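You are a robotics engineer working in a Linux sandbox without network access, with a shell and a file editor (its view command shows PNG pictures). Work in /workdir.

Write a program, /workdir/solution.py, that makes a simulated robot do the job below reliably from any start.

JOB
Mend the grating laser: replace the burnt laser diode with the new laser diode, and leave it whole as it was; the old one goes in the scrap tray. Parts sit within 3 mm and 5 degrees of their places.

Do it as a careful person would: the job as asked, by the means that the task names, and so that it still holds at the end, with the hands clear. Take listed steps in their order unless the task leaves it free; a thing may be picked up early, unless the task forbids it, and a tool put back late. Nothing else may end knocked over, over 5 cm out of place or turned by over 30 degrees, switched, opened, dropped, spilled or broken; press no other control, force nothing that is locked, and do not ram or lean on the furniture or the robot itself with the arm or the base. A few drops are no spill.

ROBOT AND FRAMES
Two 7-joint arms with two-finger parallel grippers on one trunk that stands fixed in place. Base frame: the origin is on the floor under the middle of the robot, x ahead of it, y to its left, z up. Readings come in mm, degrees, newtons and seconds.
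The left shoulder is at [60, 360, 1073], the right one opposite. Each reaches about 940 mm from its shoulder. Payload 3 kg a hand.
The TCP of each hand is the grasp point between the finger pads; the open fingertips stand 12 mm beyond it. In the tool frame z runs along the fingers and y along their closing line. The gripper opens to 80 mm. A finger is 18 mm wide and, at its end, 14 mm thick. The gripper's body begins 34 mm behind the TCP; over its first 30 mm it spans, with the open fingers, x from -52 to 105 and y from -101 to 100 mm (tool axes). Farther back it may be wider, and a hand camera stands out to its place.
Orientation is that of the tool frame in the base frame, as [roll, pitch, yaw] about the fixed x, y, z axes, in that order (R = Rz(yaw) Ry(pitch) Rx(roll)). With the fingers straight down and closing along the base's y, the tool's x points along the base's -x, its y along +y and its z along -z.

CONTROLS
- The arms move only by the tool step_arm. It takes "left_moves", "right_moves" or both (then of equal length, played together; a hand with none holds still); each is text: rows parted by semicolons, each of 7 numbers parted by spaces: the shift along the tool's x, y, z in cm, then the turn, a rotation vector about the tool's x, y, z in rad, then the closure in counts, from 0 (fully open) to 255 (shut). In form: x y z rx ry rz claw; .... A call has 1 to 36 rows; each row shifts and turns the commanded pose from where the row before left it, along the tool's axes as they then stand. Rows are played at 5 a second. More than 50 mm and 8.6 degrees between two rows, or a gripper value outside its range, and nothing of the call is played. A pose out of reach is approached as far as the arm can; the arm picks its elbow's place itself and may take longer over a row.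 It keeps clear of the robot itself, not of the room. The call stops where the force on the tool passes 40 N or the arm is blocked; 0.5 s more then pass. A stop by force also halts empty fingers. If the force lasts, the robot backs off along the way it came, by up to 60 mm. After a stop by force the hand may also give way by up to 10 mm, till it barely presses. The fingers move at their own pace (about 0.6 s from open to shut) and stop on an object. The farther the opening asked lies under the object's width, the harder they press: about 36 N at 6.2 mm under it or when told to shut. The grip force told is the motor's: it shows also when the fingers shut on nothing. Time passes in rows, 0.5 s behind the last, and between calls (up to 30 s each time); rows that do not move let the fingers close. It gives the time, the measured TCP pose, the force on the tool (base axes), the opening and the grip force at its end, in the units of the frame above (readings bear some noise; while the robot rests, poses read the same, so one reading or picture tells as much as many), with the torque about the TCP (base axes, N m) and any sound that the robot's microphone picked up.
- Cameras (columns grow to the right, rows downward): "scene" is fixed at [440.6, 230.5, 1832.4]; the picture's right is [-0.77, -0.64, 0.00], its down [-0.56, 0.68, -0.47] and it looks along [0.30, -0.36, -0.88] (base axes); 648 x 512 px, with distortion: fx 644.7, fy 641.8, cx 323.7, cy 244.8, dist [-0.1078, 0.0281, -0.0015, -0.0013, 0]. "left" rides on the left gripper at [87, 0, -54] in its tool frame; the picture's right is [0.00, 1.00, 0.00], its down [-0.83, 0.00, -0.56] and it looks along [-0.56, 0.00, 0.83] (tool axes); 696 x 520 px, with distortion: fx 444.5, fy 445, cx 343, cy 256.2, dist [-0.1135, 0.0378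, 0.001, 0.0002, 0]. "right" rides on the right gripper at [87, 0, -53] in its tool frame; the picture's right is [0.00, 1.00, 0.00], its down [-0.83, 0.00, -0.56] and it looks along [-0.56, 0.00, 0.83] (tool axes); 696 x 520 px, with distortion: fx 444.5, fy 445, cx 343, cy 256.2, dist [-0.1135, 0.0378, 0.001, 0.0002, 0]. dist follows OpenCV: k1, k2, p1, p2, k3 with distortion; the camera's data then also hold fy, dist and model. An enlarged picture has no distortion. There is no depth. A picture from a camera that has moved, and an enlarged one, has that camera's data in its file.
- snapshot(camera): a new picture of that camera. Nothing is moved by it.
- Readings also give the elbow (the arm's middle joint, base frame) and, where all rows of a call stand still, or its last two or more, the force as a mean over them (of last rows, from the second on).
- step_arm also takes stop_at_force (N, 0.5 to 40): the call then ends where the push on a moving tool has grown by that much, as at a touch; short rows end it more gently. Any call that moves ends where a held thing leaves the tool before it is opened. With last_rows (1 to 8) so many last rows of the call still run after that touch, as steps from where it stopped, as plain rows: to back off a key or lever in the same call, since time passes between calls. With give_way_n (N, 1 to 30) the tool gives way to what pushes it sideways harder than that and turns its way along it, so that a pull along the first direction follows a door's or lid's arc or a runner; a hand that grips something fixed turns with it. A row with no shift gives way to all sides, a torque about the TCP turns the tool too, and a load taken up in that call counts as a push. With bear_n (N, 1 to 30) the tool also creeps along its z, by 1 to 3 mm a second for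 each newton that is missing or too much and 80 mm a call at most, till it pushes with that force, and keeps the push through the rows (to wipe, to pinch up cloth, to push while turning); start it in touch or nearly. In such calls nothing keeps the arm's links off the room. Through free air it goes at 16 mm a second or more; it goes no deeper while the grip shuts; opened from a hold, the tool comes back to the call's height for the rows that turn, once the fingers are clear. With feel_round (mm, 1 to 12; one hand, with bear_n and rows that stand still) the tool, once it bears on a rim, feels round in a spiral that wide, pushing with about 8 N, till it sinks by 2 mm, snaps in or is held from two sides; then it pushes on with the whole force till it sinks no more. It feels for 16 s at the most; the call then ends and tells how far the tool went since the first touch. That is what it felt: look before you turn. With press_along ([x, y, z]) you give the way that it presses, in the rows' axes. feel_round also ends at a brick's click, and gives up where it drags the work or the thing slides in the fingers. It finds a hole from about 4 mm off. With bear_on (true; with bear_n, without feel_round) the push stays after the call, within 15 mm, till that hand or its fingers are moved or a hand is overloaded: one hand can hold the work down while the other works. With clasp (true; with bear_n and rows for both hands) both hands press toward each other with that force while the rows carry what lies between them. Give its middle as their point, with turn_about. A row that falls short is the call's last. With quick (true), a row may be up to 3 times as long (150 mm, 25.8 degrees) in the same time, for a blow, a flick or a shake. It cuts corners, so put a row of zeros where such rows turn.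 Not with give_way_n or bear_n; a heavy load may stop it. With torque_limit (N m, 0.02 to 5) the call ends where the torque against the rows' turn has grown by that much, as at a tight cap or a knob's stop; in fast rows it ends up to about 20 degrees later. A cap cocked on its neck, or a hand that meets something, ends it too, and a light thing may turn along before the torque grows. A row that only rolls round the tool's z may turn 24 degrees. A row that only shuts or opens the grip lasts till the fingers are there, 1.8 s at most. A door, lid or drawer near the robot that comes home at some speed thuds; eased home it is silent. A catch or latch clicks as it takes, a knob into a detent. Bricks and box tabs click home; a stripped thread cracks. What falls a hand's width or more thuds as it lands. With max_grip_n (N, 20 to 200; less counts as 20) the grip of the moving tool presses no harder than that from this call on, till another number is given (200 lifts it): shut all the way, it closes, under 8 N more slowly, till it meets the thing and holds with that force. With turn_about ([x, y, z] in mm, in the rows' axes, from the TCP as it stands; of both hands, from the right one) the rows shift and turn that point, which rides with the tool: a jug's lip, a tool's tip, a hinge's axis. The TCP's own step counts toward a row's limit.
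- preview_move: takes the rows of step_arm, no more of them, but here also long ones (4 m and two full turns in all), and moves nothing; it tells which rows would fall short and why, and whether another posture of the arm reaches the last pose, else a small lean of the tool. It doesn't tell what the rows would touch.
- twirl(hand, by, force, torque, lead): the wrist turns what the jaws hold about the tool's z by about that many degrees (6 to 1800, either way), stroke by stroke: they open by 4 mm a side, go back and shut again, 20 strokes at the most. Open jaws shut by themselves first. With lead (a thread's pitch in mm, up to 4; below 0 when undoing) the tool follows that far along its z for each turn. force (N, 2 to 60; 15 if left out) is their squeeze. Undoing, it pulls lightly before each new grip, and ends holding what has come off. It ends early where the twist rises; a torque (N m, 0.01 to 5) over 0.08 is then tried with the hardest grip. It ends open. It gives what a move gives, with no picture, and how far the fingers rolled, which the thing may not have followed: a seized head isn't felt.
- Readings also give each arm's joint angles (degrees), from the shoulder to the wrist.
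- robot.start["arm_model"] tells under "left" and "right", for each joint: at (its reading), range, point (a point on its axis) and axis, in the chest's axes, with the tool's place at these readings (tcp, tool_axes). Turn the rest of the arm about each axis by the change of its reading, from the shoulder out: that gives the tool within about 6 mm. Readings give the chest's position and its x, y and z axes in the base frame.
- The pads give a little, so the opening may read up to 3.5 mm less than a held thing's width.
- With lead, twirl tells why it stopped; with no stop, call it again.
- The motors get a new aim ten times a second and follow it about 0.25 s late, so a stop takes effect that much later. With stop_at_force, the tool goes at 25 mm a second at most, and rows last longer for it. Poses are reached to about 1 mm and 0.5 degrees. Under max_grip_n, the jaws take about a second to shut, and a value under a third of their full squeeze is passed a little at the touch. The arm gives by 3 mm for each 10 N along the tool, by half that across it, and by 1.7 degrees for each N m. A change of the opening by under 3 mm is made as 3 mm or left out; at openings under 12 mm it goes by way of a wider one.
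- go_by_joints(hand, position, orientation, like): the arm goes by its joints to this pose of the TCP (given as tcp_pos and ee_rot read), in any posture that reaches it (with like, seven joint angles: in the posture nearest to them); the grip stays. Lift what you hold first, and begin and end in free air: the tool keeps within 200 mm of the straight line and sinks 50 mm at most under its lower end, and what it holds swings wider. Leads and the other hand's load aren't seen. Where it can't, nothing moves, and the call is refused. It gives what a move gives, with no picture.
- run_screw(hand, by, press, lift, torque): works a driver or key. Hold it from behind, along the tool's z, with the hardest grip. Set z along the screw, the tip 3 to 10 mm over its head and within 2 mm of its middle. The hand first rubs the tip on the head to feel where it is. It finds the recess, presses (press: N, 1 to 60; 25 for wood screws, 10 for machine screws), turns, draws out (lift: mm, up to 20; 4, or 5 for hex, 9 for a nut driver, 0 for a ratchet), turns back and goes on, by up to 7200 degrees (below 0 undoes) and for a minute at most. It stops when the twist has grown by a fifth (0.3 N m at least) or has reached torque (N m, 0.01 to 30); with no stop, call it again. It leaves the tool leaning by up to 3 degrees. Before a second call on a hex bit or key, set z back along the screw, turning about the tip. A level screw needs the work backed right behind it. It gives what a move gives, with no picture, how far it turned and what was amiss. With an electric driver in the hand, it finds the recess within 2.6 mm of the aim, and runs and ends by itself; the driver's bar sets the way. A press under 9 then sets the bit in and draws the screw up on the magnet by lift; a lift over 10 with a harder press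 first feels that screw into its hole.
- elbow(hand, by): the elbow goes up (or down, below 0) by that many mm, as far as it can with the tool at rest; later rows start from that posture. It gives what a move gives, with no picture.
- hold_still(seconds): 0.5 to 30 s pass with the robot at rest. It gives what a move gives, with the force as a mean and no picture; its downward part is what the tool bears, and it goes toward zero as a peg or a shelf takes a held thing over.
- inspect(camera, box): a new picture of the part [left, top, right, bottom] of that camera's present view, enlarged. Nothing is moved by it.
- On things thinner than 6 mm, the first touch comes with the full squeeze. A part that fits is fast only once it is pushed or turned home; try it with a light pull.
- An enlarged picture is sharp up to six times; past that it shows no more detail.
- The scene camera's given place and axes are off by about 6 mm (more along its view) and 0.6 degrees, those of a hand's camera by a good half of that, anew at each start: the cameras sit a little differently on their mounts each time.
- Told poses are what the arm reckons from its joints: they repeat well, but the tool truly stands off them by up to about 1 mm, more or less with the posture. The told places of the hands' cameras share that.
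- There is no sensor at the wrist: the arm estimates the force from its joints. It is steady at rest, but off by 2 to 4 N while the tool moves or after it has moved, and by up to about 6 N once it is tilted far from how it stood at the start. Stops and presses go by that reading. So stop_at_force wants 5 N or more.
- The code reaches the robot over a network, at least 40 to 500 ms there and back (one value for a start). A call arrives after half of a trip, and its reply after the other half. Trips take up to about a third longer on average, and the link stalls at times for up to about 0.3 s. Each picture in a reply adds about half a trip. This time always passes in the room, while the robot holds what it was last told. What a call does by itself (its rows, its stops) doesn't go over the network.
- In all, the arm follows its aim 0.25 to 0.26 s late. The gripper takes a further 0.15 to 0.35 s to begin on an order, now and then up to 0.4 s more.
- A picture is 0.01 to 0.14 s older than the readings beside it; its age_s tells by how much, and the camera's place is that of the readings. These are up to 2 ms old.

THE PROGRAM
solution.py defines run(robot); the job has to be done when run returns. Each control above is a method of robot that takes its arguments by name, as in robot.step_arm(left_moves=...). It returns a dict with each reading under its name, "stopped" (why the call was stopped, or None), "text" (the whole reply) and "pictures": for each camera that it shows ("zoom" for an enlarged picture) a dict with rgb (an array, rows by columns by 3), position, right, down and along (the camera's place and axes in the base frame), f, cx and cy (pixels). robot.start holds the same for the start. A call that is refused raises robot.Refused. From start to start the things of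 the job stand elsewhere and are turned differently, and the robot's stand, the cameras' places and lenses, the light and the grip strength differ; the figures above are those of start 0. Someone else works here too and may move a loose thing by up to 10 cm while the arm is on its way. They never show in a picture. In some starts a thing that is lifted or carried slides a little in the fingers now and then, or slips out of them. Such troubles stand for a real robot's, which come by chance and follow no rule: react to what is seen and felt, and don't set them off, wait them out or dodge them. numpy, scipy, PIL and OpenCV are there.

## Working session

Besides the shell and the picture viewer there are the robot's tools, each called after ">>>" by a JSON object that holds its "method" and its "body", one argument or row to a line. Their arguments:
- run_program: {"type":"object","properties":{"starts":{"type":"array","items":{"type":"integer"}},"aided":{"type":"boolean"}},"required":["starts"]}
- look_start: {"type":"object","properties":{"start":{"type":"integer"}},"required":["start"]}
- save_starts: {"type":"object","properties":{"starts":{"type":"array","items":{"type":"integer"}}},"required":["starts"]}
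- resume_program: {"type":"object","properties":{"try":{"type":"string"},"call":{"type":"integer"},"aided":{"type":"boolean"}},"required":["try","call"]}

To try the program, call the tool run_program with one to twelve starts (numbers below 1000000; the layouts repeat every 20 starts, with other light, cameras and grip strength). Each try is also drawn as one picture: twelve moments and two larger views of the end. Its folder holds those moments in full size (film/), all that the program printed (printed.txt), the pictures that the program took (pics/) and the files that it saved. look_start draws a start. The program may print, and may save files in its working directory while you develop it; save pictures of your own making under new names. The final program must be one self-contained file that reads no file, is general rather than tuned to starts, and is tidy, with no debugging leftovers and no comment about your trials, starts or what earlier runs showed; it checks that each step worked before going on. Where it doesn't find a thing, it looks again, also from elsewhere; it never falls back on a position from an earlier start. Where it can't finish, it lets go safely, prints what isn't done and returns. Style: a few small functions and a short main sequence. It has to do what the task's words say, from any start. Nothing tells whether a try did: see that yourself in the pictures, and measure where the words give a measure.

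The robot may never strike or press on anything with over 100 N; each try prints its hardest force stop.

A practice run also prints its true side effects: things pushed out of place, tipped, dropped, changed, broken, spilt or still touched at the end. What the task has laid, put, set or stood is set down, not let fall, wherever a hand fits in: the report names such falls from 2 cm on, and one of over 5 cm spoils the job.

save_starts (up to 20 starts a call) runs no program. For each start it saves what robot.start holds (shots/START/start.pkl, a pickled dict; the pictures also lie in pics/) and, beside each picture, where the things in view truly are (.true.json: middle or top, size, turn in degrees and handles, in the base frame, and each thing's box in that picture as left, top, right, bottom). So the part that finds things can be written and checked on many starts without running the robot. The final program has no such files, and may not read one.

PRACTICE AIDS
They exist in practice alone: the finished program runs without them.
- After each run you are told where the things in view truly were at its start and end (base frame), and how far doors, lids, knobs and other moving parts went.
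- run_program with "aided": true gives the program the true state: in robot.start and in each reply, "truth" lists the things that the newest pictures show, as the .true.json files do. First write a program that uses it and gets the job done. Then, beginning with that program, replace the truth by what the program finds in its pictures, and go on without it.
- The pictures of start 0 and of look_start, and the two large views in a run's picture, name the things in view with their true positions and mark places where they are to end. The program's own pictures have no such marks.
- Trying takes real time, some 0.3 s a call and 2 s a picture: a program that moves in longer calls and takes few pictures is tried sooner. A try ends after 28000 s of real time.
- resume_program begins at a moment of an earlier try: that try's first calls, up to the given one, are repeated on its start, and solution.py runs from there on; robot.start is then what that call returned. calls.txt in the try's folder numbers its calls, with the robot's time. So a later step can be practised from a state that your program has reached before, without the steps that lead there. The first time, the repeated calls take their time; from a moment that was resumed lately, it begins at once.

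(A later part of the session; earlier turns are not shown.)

View /workdir/runs/014_start5/film.png

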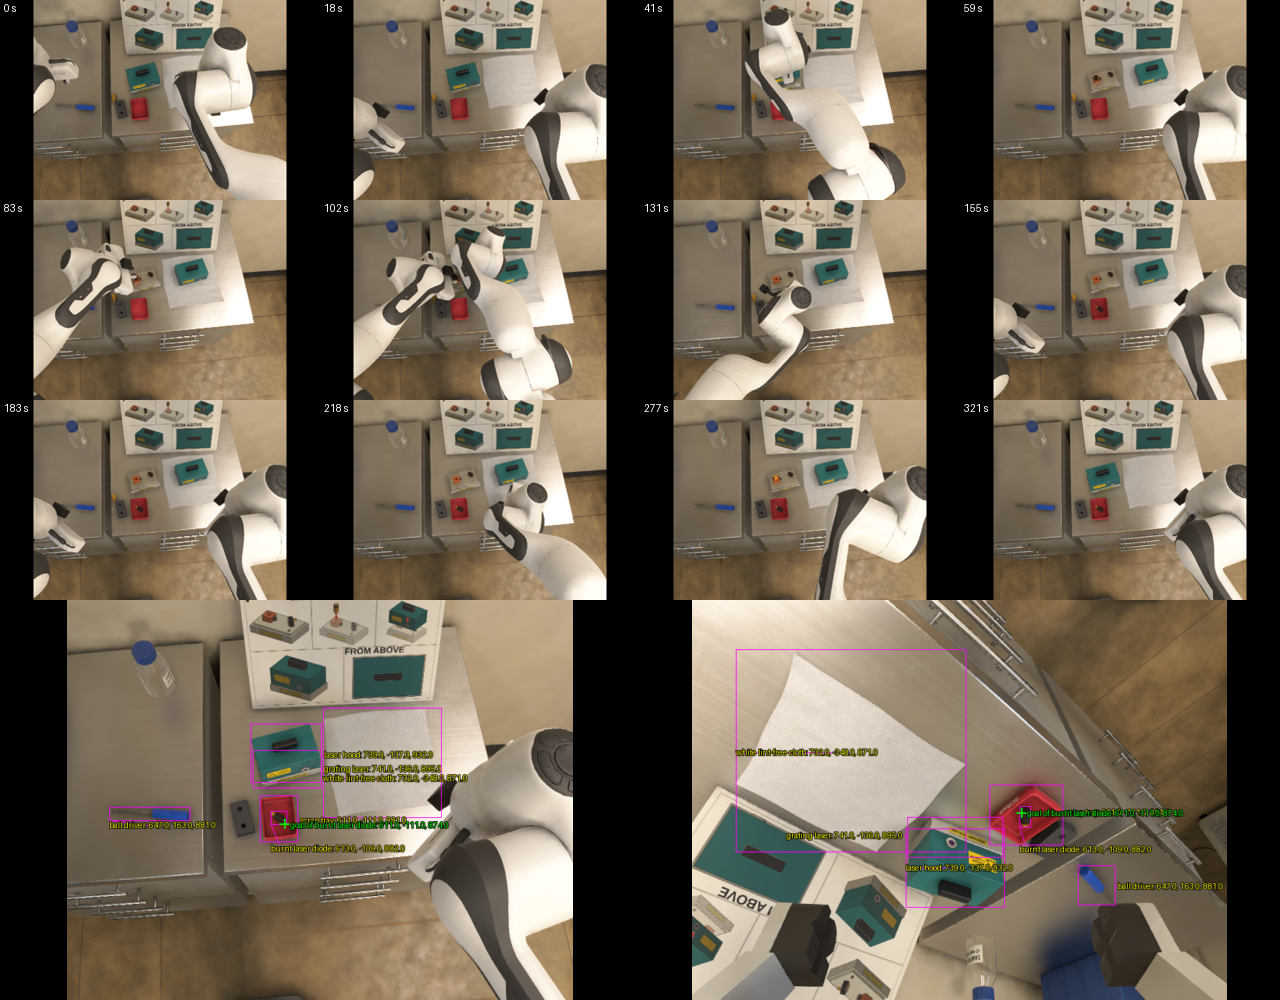

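```bash
cd /workdir; ls; ls runs 2>/dev/null | tail; wc -l src/*; cat dev/log.sh; cat build.sh
```

```text
__pycache__
build.sh
dev
pics
runs
shots
solution.py
src
start0
013_start13
013_start14
013_start17
013_start18
013_start5
013_start7
014_start13
014_start14
014_start17
014_start5
  267 src/a_vision.py
   64 src/b_things.py
  181 src/c_arm.py
  216 src/d_bench.py
  388 src/e_job.py
 1116 total
#!/bin/bash
# usage: log.sh run_start [from-regex] [a]  (a = also moves)
f=runs/$1/debug.txt
if [ "$3" = a ]; then sed -n "/${2:-STEP}/,\$p" $f; else sed -n "/${2:-STEP}/,\$p" $f | grep -E '^\[|heard|stopped|Trouble|Error' | grep -vE 'as much as was asked.*[^p]$'; fi | sed -E "s/stopped in row ([0-9]+) \((left|right) hand\): the force on the tool changed.*was asked;.{0,200}(heard.*)?$/TOUCH\1 \3/; s/\{'stop_at_force': ([0-9]+)\}/sf\1/; s/ z \[(-?0\.0), (-?0\.0), 1\.0\]//; s/ tyaw/ ty/; s/ tilt 0//; s/shot0?/s/; s/  +/ /g; s/\[ /[/g" | cut -c1-${W:-170}
#!/bin/bash
cd /workdir
if [ "$1" = final ]; then cat src/[a-e]_*.py | grep -v '#D$' > solution.py
else cat src/[a-e]_*.py dev/debug.py > solution.py; [ -n "$1" ] && cat "$1" >> solution.py; fi
python3 -m py_compile solution.py; wc -l solution.py
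```

```bash
cd /workdir; cat src/a_*.py src/b_*.py
```

```text
"""Mend the grating laser: hood off, burnt diode into the scrap tray, new diode in, hood on.

Lengths are mm and angles degrees. A pose is a 4 x 4 matrix. A station is a hand's pose as
[x, y, z, yaw, lean, tilt]: all angles zero is fingers down with the camera towards the robot,
and a positive lean lowers the camera.
"""
import copy
import re
from contextlib import suppress
from itertools import product

import cv2
import numpy as np
from numpy.linalg import inv, norm
from scipy.spatial.distance import cdist
from scipy.spatial.transform import Rotation


class Trouble(Exception):
    """A step did not work out."""


# ---------------------------------------------------------------- geometry

def pose(place=(0, 0, 0), yaw=0, pitch=0, roll=0):
    T = np.eye(4)
    T[:3, :3] = Rotation.from_euler('ZYX', [yaw, pitch, roll], degrees=True).as_matrix()
    T[:3, 3] = place
    return T


def apply(T, points):
    return np.asarray(points, float) @ T[:3, :3].T + T[:3, 3]


def nudge(T, motion):
    """T shifted along, and turned on the spot about, the base's x, y and z."""
    N = pose(T[:3, 3] + motion[:3], *motion[:2:-1])
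    N[:3, :3] = N[:3, :3] @ T[:3, :3]
    return N


def turned(T, yaw):
    return nudge(T, np.array([0, 0, 0, 0, 0, yaw]))


def heading(T):
    return np.degrees(np.arctan2(-T[0, 1], T[1, 1]))


def upright(T):
    return T[2, 2] > .9


def level(T):
    """The pose in which a thing comes to rest: upright if it nearly is, else on its side."""
    return pose(T[:3, 3], heading(T)) if upright(T) else pose(T[:3, 3], np.degrees(np.arctan2(T[1, 2], T[0, 2])), 90)


def near(A, B, distance, angle=180):
    return all(np.less_equal(apart(A, B), (distance, angle)))


def apart(A, B):
    """Distance and angle between two poses."""
    return norm(A[:3, 3] - B[:3, 3]), np.degrees(Rotation.from_matrix((inv(A) @ B)[:3, :3]).magnitude())


def tool(station):
    return pose(station[:3], station[3], -station[4], station[5]) @ np.diag([-1, 1, -1, 1])


def raised(station, by):
    return station + np.array([0, 0, by, 0, 0, 0])


def between(a, b, step=25):
    """Stations from a (left out) to b, a row apart."""
    return np.linspace(a, b, int(max(norm((b - a)[:3]) / step, norm((b - a)[3:]) / 6)) + 2)[1:]


def grid(*axes):
    return np.stack(np.meshgrid(*axes, indexing='ij'), -1).reshape(-1, len(axes)).astype(float)


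def prism(x, y, z, cut=0.):
    """Corners of a box whose upright edges are chamfered."""
    inset = np.array([cut, -cut])
    return np.vstack([grid(x + inset, y, z), grid(x, y + inset, z)])


def lathe(*rings):
    """Points of a round body, from (radius, z) pairs."""
    angle = np.arange(32) * np.pi / 16
    return np.vstack([np.stack([r * np.cos(angle), r * np.sin(angle), 0 * angle + z], 1) for r, z in rings])


def shell(boxes, step=5):
    """Points on the faces of boxes, each given as its x, y and z ranges."""
    points = [grid(*[np.linspace(a, b, int((b - a) / step) + 2) for a, b in box]) for box in boxes]
    return np.vstack([p[(p[:, :, None] == box).any((1, 2))] for p, box in zip(points, boxes)])


def gap(T, boxes, points):
    """Least distance from boxes at pose T to points; negative where a point is inside."""
    local, low, high = T[:3, :3].T @ points.T - (T[:3, 3] @ T[:3, :3])[:, None], boxes[..., :1], boxes[..., 1:]
    local = local.compress(((local > low.min(0) - 15) & (local < high.max(0) + 15)).all(0), axis=1)
    out = np.maximum(low - local, local - high)
    return (norm(np.maximum(out, 0), axis=1) + np.minimum(out.max(1), 0)).min(initial=15)


def lowest(T, boxes):
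    return T[2, 3] + (boxes * T[2, :3, None]).min(2).sum(1).min()


# ---------------------------------------------------------------- pictures

# Ranges of log(red / green), log(blue / green) and log brightness, relative to the bare bench.
COLOURS = {
    'teal': ((-9, -.3), (-.3, .4), (-9, 9)),
    'blue': ((-9, -.15), (.45, 9), (-9, 9)),
    'red': ((.55, 9), (-.15, 9), (-9, 9)),
    'copper': ((.33, 9), (-9, -.2), (-9, 9)),
    'brass': ((.1, .5), (-9, -.35), (-9, 9)),
    'black': ((-.3, .35), (-.4, .4), (-9, -.45)),
}


class Picture:
    """An undistorted picture with its camera."""

    def __init__(self, data, white=None, offset=(0, 0, 0)):
        self.K = np.array([[data['f'], 0, data['cx']], [0, data.get('fy', data['f']), data['cy']], [0, 0, 1]])
        self.axes = np.array([data['right'], data['down'], data['along']])
        self.place = data['position'] + np.dot(offset, self.axes)
        self.lens = np.array(data.get('dist', [0] * 5), float)
        self.rgb = cv2.undistort(data['rgb'], self.K, self.lens).astype(np.float32)
        self.size = np.array(self.rgb.shape[1::-1])
        log = np.log(cv2.GaussianBlur(self.rgb, (0, 0), .8) + 6)
        self.tone = np.stack([log[..., 0] - log[..., 1], log[..., 2] - log[..., 1], log.mean(2)], -1)
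        self.white = np.median(self.tone, (0, 1)) if white is None else white
        self.masks = {}

    def within(self, T):
        """The same picture with its camera told in the frame T."""
        pic = copy.copy(self)
        pic.place, pic.axes = apply(inv(T), self.place), self.axes @ T[:3, :3]
        return pic

    def project(self, points):
        v = (points - self.place) @ self.axes.T @ self.K.T
        return v[..., :2] / np.maximum(v[..., 2:], 1)

    def scale(self, point):
        return self.K[0, 0] / norm(point - self.place)

    def mask(self, colour):
        if colour not in self.masks:
            low, high = np.transpose(COLOURS[colour]) + self.white
            self.masks[colour] = ((self.tone > low) & (self.tone < high)).all(2).astype(np.float32)
        return self.masks[colour]

    def at(self, image, points, outside=0):
        """The image's values where the points show."""
        uv = np.round(self.project(points)).astype(int)
        seen = np.clip(uv, 0, self.size - 1)
        return np.where((seen == uv).all(-1), image[seen[..., 1], seen[..., 0]], outside)


def sample(image, uv):
    return cv2.remap(image, uv.astype(np.float32), None, cv2.INTER_LINEAR, borderMode=cv2.BORDER_REPLICATE)


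def outline(pic, model, T):
    """Yield colour, model points and outward normals along the silhouette of each convex part.
    It is left out where it runs into a part of the same colour, unless it is that of a flat top."""
    pixels = [pic.project(apply(T, points)).astype(np.float32) for _, points in model]
    hulls = [cv2.convexHull(uv, returnPoints=False)[:, 0] for uv in pixels]
    for i, (colour, points) in enumerate(model):
        ring = np.append(hulls[i], hulls[i][0])
        step = np.diff(pixels[i][ring], axis=0)
        length = np.append(0, norm(step, axis=1).cumsum())
        at = np.linspace(0, length[-1], int(np.clip(length[-1] / 3, 8, 200)), endpoint=False) + .1
        edge = np.clip(np.searchsorted(length, at) - 1, 0, len(step) - 1)
        own = np.stack([np.interp(at, length, c) for c in points[ring].T], 1)
        normal = step[edge][:, ::-1] * [1, -1] / np.maximum(np.diff(length)[edge, None], 1e-6)
        uv = pic.project(apply(T, own))
        keep = ((uv > 4) & (uv < pic.size - 5)).all(1)
        for j, (other, _) in enumerate(model):
            if j != i and other == colour and np.ptp(points[:, 2]):
                keep &= [cv2.pointPolygonTest(pixels[j][hulls[j]], tuple(q), False) < 0 for q in uv + 3 * normal]
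        if keep.any():
            yield colour, own[keep], normal[keep]


def match(pic, model, T, reach):
    """Seek each outline point's edge within `reach` pixels. Give rows of model point, pixel and
    normal, and the number of points tried."""
    rows, count = [np.zeros((0, 7))], 0
    offsets = np.arange(-reach - 4, reach + 5)
    for colour, own, normal in outline(pic, model, T):
        lines = pic.project(apply(T, own))[:, None] + offsets[:, None] * normal[:, None]
        rgb, mask = sample(pic.rgb, lines), sample(pic.mask(colour), lines)
        slope = norm(rgb[:, 2:] - rgb[:, :-2], axis=2)
        (inner, outer), sides = [(v[:, 1:-7] + v[:, 2:-6], v[:, 7:-1] + v[:, 8:]) for v in (mask, rgb)]
        least = 6 + .1 * rgb[:, 4:-4].mean(2)
        sharp, contrast = slope[:, 3:-3] > least, norm(sides[0] - sides[1], axis=2) > 3 * least
        worth = np.where((inner - outer > .8) & contrast, 1, .2 * (sharp & (inner > 1)))
        score = worth * slope[:, 3:-3] / (1 + np.abs(offsets[4:-4]) / reach)
        best = score.argmax(1)
        weight = np.take_along_axis(slope, best[:, None] + np.arange(1, 6), 1) ** 2 + 1e-6
        pixel = lines[np.arange(len(own)), best + 4] + normal * (weight @ np.arange(-2, 3) / weight.sum(1))[:, None]
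        rows.append(np.hstack([own, pixel, normal])[score.max(1) > 0])
        count += len(own)
    return np.vstack(rows), count


def fit(pic, model, seed, play, reach=5.):
    """Fit a model's outline to the picture; `play` is the seed's doubt along and about x, y and z.
    Give the share of the outline that lies on edges, and the pose."""
    def misses(q):
        uv = pic.project(apply(nudge(seed, q * play), rows[:, :3]))
        return ((uv - rows[:, 3:5]) * rows[:, 5:]).sum(1) / scale

    scale, q = pic.scale(seed[:3, 3]), np.zeros(6)
    for mm in np.geomspace(reach, .4, 8):
        rows, count = match(pic, model, nudge(seed, q * play), int(mm * scale + 3))
        if len(rows) < 12:
            return 0, seed
        for _ in range(2):
            miss = misses(q)
            slope = np.array([misses(q + d) - miss for d in 1e-3 * np.eye(6)]) / 1e-3
            weight = (.04 + .3 / scale) ** -2 / len(rows) / (1 + (miss / (mm / 1.5 + .5 / scale)) ** 2) ** 2
            q = q - np.linalg.solve(slope * weight @ slope.T + np.eye(6), slope * weight @ miss + q)
    return np.sum(np.abs(misses(q)) < .25 + 1 / scale) / max(count, 40), nudge(seed, q * play)


def fits(pic, model, seeds, play, reach):
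    """The fits from several seeds, the best first."""
    return sorted((fit(pic, model, seed, play, reach) for seed in seeds), key=lambda f: -f[0])


def likeness(pic, model, T, shifts):
    """For each shift of T, how well the model's colours fill its outline and stop at it."""
    score = 0
    for colour, points in model:
        centre, spokes = points.mean(0), points[::1 + len(points) // 20] - points.mean(0)
        for size, weight in ((.5, .5), (.85, 1), (1.3, -1)):
            score += weight * pic.at(pic.mask(colour), apply(T, centre + size * spokes) + shifts[:, None]).mean(1)
    return score


def guesses(pic, model, rest, far, count=3):
    """The likeliest poses of a model that is at rest like `rest`, but anywhere up to x = far and turned anyhow."""
    colour, points = model[0]
    step, middle = np.ptp(points, axis=0).min() / 8, apply(rest, points.mean(0))
    cells = grid(np.arange(400, far, step), np.arange(-650, 650, step), middle[2:])
    cells = cells[pic.at(cv2.blur(pic.mask(colour), (5, 5)), cells) > .5]
    cells = cells[::1 + len(cells) // 3000]
    starts = [pose(yaw=yaw) @ pose(-middle) @ rest for yaw in range(0, 360, 12)]
    scores = np.array([likeness(pic, model, T, cells) for T in starts])
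    for _ in range(count):
        if scores.max(initial=0) < .5:
            return
        turn, cell = np.unravel_index(scores.argmax(), scores.shape)
        yield from (turned(pose(cells[cell]) @ starts[turn], yaw) for yaw in (0, -18, 18))
        scores[:, norm(cells - cells[cell], axis=1) < 6 * step] = 0


# ---------------------------------------------------------------- things

class Thing:
    """`model` is its coloured convex parts, `boxes` its bulk, `rests` the poses in which it may lie
    relative to the bench top, `play` the doubt of such a pose, and `proof` the share of its outline
    that has to be seen where it is not expected."""

    def __init__(self, name, model, boxes, rests=(np.eye(4),), play=(8, 8, 2, 0, 0, 10), proof=.5):
        self.name, self.model, self.rests, self.play, self.proof = name, model, rests, np.array(play), proof
        self.boxes = np.array(boxes, float)
        self.points = shell(self.boxes)
        self.pose = None

    def bulk(self):
        return apply(self.pose, self.points)

    @staticmethod
    def variants(T):
        """Poses for which T may have been mistaken: a little aside and, if on its side, end for end."""
        flips = [] if upright(T) else [T @ pose((0, 0, z), roll=180) for z in (0, -10)]
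        return [pose(shift) @ S for S in (T, *flips) for shift in grid((0, -6, 6), (0, -6, 6), [0])]


PLATE = 30  # heights above the bench
LEDGE = 24
TRAY_FLOOR = 4
COVER = pose((0, 0, LEDGE))  # the closed hood in the laser's frame
SOCKET = pose((-30, 0, 58.7))  # a seated diode in the laser's frame
LYING = pose((0, 0, 8), 0, 90)  # a diode on the bench, its pin towards -x


def make_diode(name, colour):
    body, pin = lathe((8, -12.5), (8, 11.1), (7, 12.4)), lathe((4.5, -12.5), (4.5, -21.6), (3.5, -22.6))
    return Thing(name, [('brass', pin), (colour, body)], [[(-8, 8), (-8, 8), (-22.5, 12.5)]],
                 [pose((0, 0, z)) @ LYING for z in (0, PLATE)], (5, 5, 2, 0, 0, 10), .61)


def make_hood():
    handle = np.vstack([prism((-25.5, 25.5), (-6.8, 6.8), (57, 75.5), 1.5), prism((-24, 24), (-5.3, 5.3), (77,))])
    body, top = prism((-63.2, 63.2), (-39.2, 39.2), (0, 56.3), .4), prism((-63, 63), (-39, 39), (56.4,), .4)
    return Thing('hood', [('teal', body), ('teal', top), ('black', handle)],
                 [[(-64, 64), (-40, 40), (0, 57)], [(-26, 26), (-7, 7), (57, 77)]],
                 [pose((0, 0, z)) for z in (0, LEDGE)], (8, 8, 5, 1, 1, 10))


def make_laser():
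    barrel = lathe((5.4, -16), (5.4, -9))[:, ::-1] + (0, 0, 37.2)
    mount = apply(pose((35.7, 5.2, 0), 45), prism((-5.9, 5.9), (-10.9, 10.9), (30, 50)))
    return Thing('laser', [('copper', prism((-44, -16), (-14, 14), (30, 46), 2)), ('black', barrel), ('black', mount)],
                 [[(-66, 66), (-42, 42), (0, 24)], [(-60, 60), (-36, 36), (24, 30)], [(-44, -16), (-14, 14), (30, 46)],
                  [(-16, -9), (-6, 6), (30, 43)], [(23, 52), (-7, 20), (30, 50)]])


def make_tray():
    return Thing('scrap tray', [('red', prism((-45, 45), (-35, 35), (1, 21), 5))],
                 [[(x - 2, x + 2), (-35, 35), (0, 22)] for x in (-43, 43)] +
                 [[(-45, 45), (y - 2, y + 2), (0, 22)] for y in (-33, 33)])


def make_holder():
    return Thing('diode holder', [('black', prism((-19, 19), (-36, 36), z, 2)) for z in ((0, 18), (18,))],
                 [[(-19, 19), (-36, 36), (0, 18)]])
```

```bash
cd /workdir; cat src/c_*.py src/d_*.py
```

```text
# ---------------------------------------------------------------- arms

PAD = np.array([(10.4, -1.5, 8.6), (10.4, 9.2, 8.6), (10.4, 9.3, -5.4), (-7, -.15, -6.5), (-7, 8.2, -6.5),
                (-4.3, -1.2, 7), (-.3, -1.6, 8.6)])  # a finger pad's outline, y from its gripping face
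HAND = np.array([[(-21, 21), (-102, 102), (-105, -34)], [(-26, 26), (-85, 85), (-105, -50)], [(-32, 32), (-55, 55), (-105, -50)],
                 [(-53, -19), (-17, 17), (-82, -44)], [(73, 97), (-14, 14), (-82, -48)],
                 [(25, 110), (-14, 14), (-100, -63)], [(-52, 46), (-82, 82), (-147, -105)],
                 [(-48, 48), (-48, 48), (-260, -147)]], float)
HAND_SHELL = shell(HAND, 10)
REACH = 716  # from the shoulder to the wrist


def fingers(opening):
    return np.array([[(-9, 9), sorted((s * opening / 2, s * (opening / 2 + thick))), z]
                     for s in (-1, 1) for thick, z in ((15, (-6, 12)), (21, (-18, -6)), (27, (-34, -18)))], float)


def hand_points(T, opening):
    return apply(T, np.vstack([HAND_SHELL, shell(fingers(opening))]))


def on_tips(station, opening):
    """The tool's pose when the fingertips, not the TCP, are at the station's height."""
    return tool(raised(station, station[2] - lowest(tool(station), fingers(opening))))


class Arm:
    def __init__(self, robot, side):
        self.robot, self.side, self.sign = robot, side, 1 if side == 'left' else -1
        self.shoulder = np.add(robot.start['chest position'], robot.start['arm_model'][side]['point'][0])
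        self.load = self.grip = self.white = None  # grip: the load's pose in the tool frame
        self.opening, self.offset, self.snapped = 80, np.zeros(3), False
        self.read(robot.start)
        self.posture = self.joints

    def read(self, reply):
        self.T = pose(reply[self.side + '_tcp_pos'], *reply[self.side + '_ee_rot'][::-1])
        self.station, self.width = self.station_of(self.T), reply[self.side + '_grip_width']
        self.joints, self.force = list(reply[self.side + '_joint angles']), norm(reply[self.side + '_force'])
        self.snapped |= bool(re.search('heard:.*snap', reply.get('text', '')))

    def station_of(self, T):
        yaw, pitch, tilt = Rotation.from_matrix(T[:3, :3] * [-1, 1, -1]).as_euler('ZYX', degrees=True)
        middle = -72 * self.sign  # of the wrist's range
        return np.array([*T[:3, 3], (yaw - middle + 180) % 360 - 180 + middle, -pitch, tilt])

    def wrist(self, T):
        towards = apply(inv(T), self.shoulder)[:2]
        return apply(T, [*(88 * towards / norm(towards)), -207])

    def slack(self, station):
        """How far the station lies inside the arm's reach and its wrist's range."""
        span = max(norm(self.wrist(tool(raised(station, z))) - self.shoulder) for z in (0, 50))
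        out = station[:2] - self.shoulder[:2]
        twist = self.sign * (np.degrees(np.arctan2(out[1], out[0])) - station[3])
        outwards = station[4] * np.cos(np.radians(twist))
        return min(REACH - span, span - 360 - 2 * outwards, (twist + 105) / 1.5, (195 - twist) / 1.5)

    def within_reach(self, station):
        while norm(self.wrist(tool(station)) - self.shoulder) > REACH:
            station = station + np.append(self.shoulder - station[:3], [0, 0, 0]) * [.01, .01, 0, 0, 0, 0]
        return station

    def rows(self, stations):
        poses = [self.T] + [tool(s) for s in stations]
        steps = [inv(a) @ b for a, b in zip(poses, poses[1:])]
        return [[*(d[:3, 3] / 10), *Rotation.from_matrix(d[:3, :3]).as_rotvec()] for d in steps]

    def moves(self, rows):
        claw = round(255 * (1 - self.opening / 80))
        return {self.side + '_moves': '; '.join(' '.join(f'{v:.5f}' for v in row) + f' {claw}' for row in rows)}

    def can_follow(self, path):
        rows = self.rows(path[::-1 - len(path) // 36][::-1])
        return 'every row is in reach' in self.robot.preview_move(**self.moves(rows))['text']

    def play(self, rows, **options):
        for i in range(0, len(rows), 36):
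            reply = self.robot.step_arm(**self.moves(rows[i:i + 36]), **options)
            self.read(reply)
            if self.load and self.width < 9:
                raise Trouble(f'the {self.unload().name} left the fingers')
            if reply['stopped']:
                break
        return reply

    def follow(self, path, step=25, **options):
        legs = [between(a, b, step) for a, b in zip([self.station, *path], path)]
        return self.play(self.rows(np.vstack(legs)), **options)

    def move(self, *path, step=25):
        """Go through free air, and settle on the last station."""
        for _ in range(3):
            stopped = self.follow([*path, path[-1], path[-1]], step)['stopped']
            if stopped or near(self.T, tool(path[-1]), 2.5, 1.5):
                break
            path = path[-1:]
        if stopped or not near(self.T, tool(path[-1]), 5, 3):
            raise Trouble(f'the {self.side} hand did not get through: {stopped or "out of reach"}')

    def unwind(self, station):
        """Go by the joints to a station in free air, back into the arm's first posture."""
        T = tool(station)
        angles = Rotation.from_matrix(T[:3, :3]).as_euler('xyz', degrees=True)
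        self.read(self.robot.go_by_joints(hand=self.side, position=T[:3, 3].tolist(), orientation=angles.tolist(),
                                          like=self.posture))

    def lift(self, by, step=10):
        self.move(self.within_reach(raised(self.station, by)), step=step)

    def press(self, force, **options):
        return self.play([[0] * 6] * 8, bear_n=force, press_along=list(-self.T[2, :3]), **options)

    def touch(self, station, force=7):
        """Go slowly to the station or until something is met; give the height above the station."""
        self.follow([station], 2.5, stop_at_force=force)
        return self.station[2] - station[2]

    def set_opening(self, opening):
        self.opening = opening
        self.play([[0] * 6])

    def unload(self):
        thing, self.load = self.load, None
        thing.pose = self.T @ self.grip
        return thing

    def release(self):
        """Open a little and rise clear."""
        if self.load:
            self.unload()
        self.set_opening(min(self.width + 9, 80))
        self.lift(45)

    def picture(self):
        return Picture(self.robot.snapshot(camera=self.side)['pictures'][self.side], self.white, self.offset)

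    def enlarged(self, pic, points):
        """A picture enlarged to the points, or pic itself where they already fill it."""
        uv = pic.project(points)
        half = max(58, .6 * np.ptp(uv[:, 0]) + 10, .8 * np.ptp(uv[:, 1]) + 14) * np.array([1, .75])
        if half[0] > 270:
            return pic
        middle = (uv.min(0) + uv.max(0)) / 2
        middle -= (middle - pic.K[:2, 2]) * -pic.lens[0] * (norm(middle - pic.K[:2, 2]) / pic.K[0, 0]) ** 2
        middle = np.clip(middle, half, pic.size - half)
        box = [int(v) for v in (*(middle - half), *(middle + half))]
        close = Picture(self.robot.inspect(camera=self.side, box=box)['pictures']['zoom'], pic.white, self.offset)
        points = grid(range(20, close.size[0], 20), range(20, close.size[1], 20), [1]) @ inv(close.K).T @ close.axes
        points = close.place + 100 * points
        gain = np.median(close.at(close.tone[..., 2], points) - pic.at(pic.tone[..., 2], points))
        close.white = pic.white + (0, 0, gain)
        return close

    def calibrate(self):
        """Learn the bench's colour, and the camera's true place from where it shows the open pads."""
        self.white, self.offset = None, np.zeros(3)
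        pic = self.picture()
        self.white, pic = pic.white, pic.within(self.T)
        model = [('black', (PAD + (0, self.width / 2, 0)) * (1, s, 1)) for s in (-1, 1)]
        shifts = grid(*[np.arange(-12, 13, 1.5)] * 3)
        seeds = [pose(shifts[likeness(pic, model, np.eye(4), shifts).argmax()]), *map(pose, grid(*[(-3, 0, 3)] * 3))]
        share, T = fits(pic, model, seeds, np.array([5, 5, 5, 0, 0, 0]), 3)[0]
        note('pads', self.side, f'{share:.2f}', -T[:3, 3]) #D
        if share > .6:
            self.offset = pic.axes @ -T[:3, 3]
        return share > .6

    def measure_grip(self):
        """See how the load sits between the pads, in which it can slide and swivel; small changes are likelier."""
        close = self.enlarged(self.picture(), apply(self.T @ self.grip, self.load.points))
        seeds = [pose((x, 0, z), 0, swivel) @ self.grip for x, z, swivel in grid((0, -6, 6), (0, 6), (0, -8, 8))]
        play = np.array([3, 1, 3, 1, 3, 4 if self.width > 25 else 1])
        share, grip = max(fits(close.within(self.T), self.load.model, seeds, play, 4),
                          key=lambda f: 100 * f[0] - sum(apart(f[1] @ inv(self.grip), np.eye(4))))
        note('grip', self.load.name, f'{share:.2f}', show(inv(self.grip) @ grip), shot=(close, self.load, self.T @ grip)) #D
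        if share < .3:
            raise Trouble(f'the {self.load.name} is not seen in the hand')
        self.grip = grip


# ---------------------------------------------------------------- the bench: looking and planning

# Waiting places of the left hand, from the bench's centre: x, y, z, yaw, lean. The right one's are mirrored.
POSTS = {'lookout': (-210, 230, 330, -42, 8), 'overhead': (-90, 60, 260, -15, 0), 'aside': (-280, 450, 330, -58, 22)}


def all_round(T, cost=0):
    return [(turned(T, yaw), cost) for yaw in range(0, 360, 12)]


class Bench:
    """What is known of the work, and the two arms."""

    def __init__(self, robot):
        self.arms = [Arm(robot, 'right'), Arm(robot, 'left')]
        self.hood, self.laser, self.tray, self.holder = make_hood(), make_laser(), make_tray(), make_holder()
        self.burnt, self.new = make_diode('burnt diode', 'black'), make_diode('new diode', 'brass')
        self.things = [self.hood, self.laser, self.tray, self.holder, self.burnt, self.new]
        self.centre = np.array([700., 0, 870])  # where to look first; corrected once the hood is seen
        self.views, self.clutter = [], np.zeros((0, 3))
        self.seat = None  # where the hand found the hood, relative to the laser as the watcher sees it
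        self.watcher, self.snapped = None, False
        self.tried = []

    @property
    def height(self):
        return self.centre[2]

    def other(self, arm):
        return self.arms[arm is self.arms[0]]

    def known(self, *skip):
        return [thing for thing in self.things if thing.pose is not None and thing not in skip]

    def post(self, arm, name):
        x, y, z, yaw, lean = POSTS[name]
        return arm.within_reach(np.array([*(self.centre + (x, y * arm.sign, z)), yaw * arm.sign, lean, 0]))

    def at(self, arm, name):
        return near(arm.T, tool(self.post(arm, name)), 6, 3)

    def withdraw(self, arm):
        """Bring a hand to its lookout, with the arm untwisted."""
        lookout = self.post(arm, 'lookout')
        try:
            if not self.at(arm, 'lookout'):
                self.travel(arm, lookout, 80)
        except Trouble:
            if arm.station[2] < self.height + 150:
                raise
        if not self.at(arm, 'lookout') or max(abs(arm.joints[2]), abs(arm.joints[4])) > 30:
            with suppress(arm.robot.Refused):
                arm.unwind(lookout)

    def park(self, looker=None):
        """Withdraw both hands; one that stands aside stays there unless it is to look."""
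        for arm in sorted(self.arms, key=lambda a: (self.at(a, 'aside'), -a.station[2])):
            if arm is looker or not self.at(arm, 'aside'):
                self.withdraw(arm)

    def make_way(self, arm):
        """Leave the whole bench to this arm."""
        other = self.other(arm)
        if not self.at(other, 'aside'):
            self.withdraw(other)
            other.move(self.post(other, 'aside'))

    def look(self, arm, thing, pic=None):
        """Find the thing with this arm's camera from where it is; where it was last is tried first."""
        pic = pic or arm.picture()

        def confirmed(seeds, proof):
            seen = []
            for share, T in fits(pic, thing.model, seeds, thing.play, max(4, np.ptp(thing.points) / 12)):
                if share > .25 and len(seen) < 3 and not any(near(T, S, 9, 10) for S in seen):
                    seen.append(T)
                    close = arm.enlarged(pic, apply(T, np.vstack([points for _, points in thing.model])))
                    rough_share = share #D
                    share, T = fits(close, thing.model, thing.variants(T), thing.play, 3)[0]
                    note('look', arm.side, thing.name, f'{rough_share:.2f} {share:.2f}', show(T), shot=(close, thing, T)) #D
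                    if share > proof:
                        if thing is self.hood and thing.pose is not None and not near(T, thing.pose, np.inf, 90):
                            T = T @ pose(yaw=180)
                        thing.pose = T
                        return True
            note('look', arm.side, thing.name, 'NOT SEEN', proof, shot=(pic, thing, None)) #D
            return False

        if thing.pose is not None and confirmed(thing.variants(level(thing.pose)), thing.proof - .14):
            return True
        rests = [pose((0, 0, self.height)) @ rest for rest in thing.rests]
        return confirmed([T for rest in rests for T in guesses(pic, thing.model, rest, self.centre[0] + 190)], thing.proof)

    def look_round(self, arm, thing):
        """Look at the thing and, in the same picture, at a diode's neighbours."""
        pic = arm.picture()
        found = self.look(arm, thing, pic)
        for other in (self.holder, self.tray, self.laser):
            if found and thing is not self.hood and (other.pose is None or near(other.pose, thing.pose, 90)):
                self.look(arm, other, pic)
        return found

    def search(self, thing, arms=None):
        """Find the thing from the lookouts, else from overhead; give the arm that saw it."""
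        for overhead, arm in product((False, True), arms or self.arms):
            self.park(arm)
            if overhead:
                self.make_way(arm)
                self.travel(arm, self.post(arm, 'overhead'), 80)
            if self.look(arm, thing):
                return arm
        raise Trouble(f'the {thing.name} is nowhere to be seen')

    def backdrop(self):
        """Keep-out slope behind the work, where the leaflet leans."""
        foot = 15 + max([self.centre[0] + 100] + [thing.bulk()[:, 0].max() for thing in self.known(self.hood)])
        y, z = grid(np.arange(-500, 500, 12), np.arange(0, 270, 12)).T
        return np.stack([foot + .7 * z, self.centre[1] + y, self.height + z], 1)

    def scenery(self, *skip):
        return np.vstack([self.clutter, self.backdrop()] + [thing.bulk() for thing in self.known(*skip)])

    def obstacles(self, arm, *skip):
        """Points of everything that this arm's hand must keep clear of."""
        other = self.other(arm)
        return np.vstack([self.scenery(arm.load, *skip), hand_points(other.T, other.width)])

    def room(self, arm, station, opening, points, load=None, grip=None):
        """Least clearance of the hand and its load at a station. The fingers get by with less."""
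        T, tips = tool(station), fingers(opening)
        wrist = arm.wrist(T)
        rooms = [gap(T, HAND, points), lowest(T, HAND) - self.height,
                 2 * gap(T, tips, points[points[:, 2] > lowest(T, tips)]) + 1,
                 cdist([wrist], points).min() - 60, wrist[2] - 60 - self.height]
        if load:
            rooms.append(gap(T @ grip, load.boxes, points[points[:, 2] > lowest(T @ grip, load.boxes)]) + 3)
        return min(rooms)

    def best(self, arm, places, grip, opening, points, load=None):
        """Of places, given as (pose, cost), the easiest for a thing in this grip: (ease, station, pose).
        Ease is the clearance, up to 14 mm, less the cost; a place without clearance never wins."""
        found = (-99, None, None)
        for T, cost in places:
            station = arm.station_of(T @ inv(grip))
            cost += norm((station - arm.station)[:4]) / 300 + max(0, -arm.sign * station[1] - 60) / 50
            room = min(arm.slack(station) / 2, 14)
            if room > 0 and room - cost > found[0] and abs(station[5]) < 20:
                seated = near(T, self.laser.pose, 70)
                room = min(room, self.room(arm, station, opening, points, None if seated else load, grip))
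                if room > 0 and room - cost > found[0]:
                    found = room - cost, station, T
        return found

    def plan(self, thing, grips, goals, least, aid=None):
        """The easiest way (arm, grip, opening, station) to take a thing so that it can be put on one of the
        goals, or None. Grips are (pose, opening, cost); aid(arm, station) is the ease of the other hand's part."""
        points, takes = self.scenery(thing), []
        facings = {opening: self.facings(thing, opening) for opening in {grip[1] for grip in grips}}
        for arm, (grip, opening, cost) in product(self.arms, grips):
            for place in facings[opening]:
                ease, station, _ = self.best(arm, [place], grip, opening, points)
                if ease > least:
                    tried = 4 * sum(a is arm and norm(s - station) < 12 for a, s in self.tried)
                    takes.append((ease - cost - tried, cost + tried, arm, grip, opening, station))
        top, way, onward = -99, None, {}
        for ease, cost, arm, grip, opening, station in sorted(takes, key=lambda t: -t[0]):
            if ease > top:
                if (arm, id(grip)) not in onward:
                    onward[arm, id(grip)] = self.best(arm, goals, grip, opening, points, thing)[0]
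                later = min(onward[arm, id(grip)], aid(arm, station) if aid else 99)
                ease = min(ease, later - cost)
                if later > least and ease > top and arm.can_follow(self.route(arm, raised(station, 50), 80) + [station]):
                    top, way = ease, (arm, grip, opening, station)
        if way: note('way', thing.name, way[0].side, f'{top:.1f}', way[3], way[2], len(takes)) #D
        return way

    def facings(self, thing, opening):
        """Poses as which a thing may be taken: a lying diode that is free to turn lines up as the fingers close."""
        if thing is self.hood:
            return [(thing.pose, 0)]
        if upright(thing.pose):
            return all_round(thing.pose)
        points = self.scenery(thing)
        places = [(turned(thing.pose, yaw), abs(yaw) / 5) for yaw in np.array([0, -1, 1]) * (15 if opening < 30 else 8)]
        return [p for p in places if gap(p[0], thing.boxes, points) >= min(gap(thing.pose, thing.boxes, points), 1)]

    def route(self, arm, goal, opening):
        """The lowest clear way to a station: up, across and down."""
        points = self.obstacles(arm)
        for rise in range(0, 241, 15):
            top = min(arm.station[2], goal[2]) + rise
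            ends = [raised(s, max(top - s[2], 0)) for s in (arm.station, goal)]
            path = [arm.within_reach(s) for s in (ends[0], *between(*ends))]
            if all(lowest(tool(s), fingers(opening)) > self.height + 15 and
                   self.room(arm, s, opening, points, arm.load, arm.grip) > 14 and
                   (not arm.load or lowest(tool(s) @ arm.grip, arm.load.boxes) > self.height + 15) for s in path):
                break
        return path + [goal]

    def travel(self, arm, goal, opening=None):
        path = self.route(arm, goal, opening or arm.width)
        if opening not in (None, arm.opening):
            arm.move(path[0])
            arm.opening = opening
        arm.move(*path)

    def roughness(self, T, radius):
        """How far from bare the bench looks round T, in the view that shows it best."""
        points = apply(T, grid(*[np.linspace(-r, r, 25) for r in radius], [0]))
        return min(pic.at(edges, points, 9).max() for pic, edges in self.views)

    def bare_spots(self, xs, ys, radius, count):
        spots = [pose((x, y, self.height)) for x, y in grid(xs, ys)]
        return sorted(((T, 40 * self.roughness(T, radius)) for T in spots), key=lambda s: s[1])[:count]
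```

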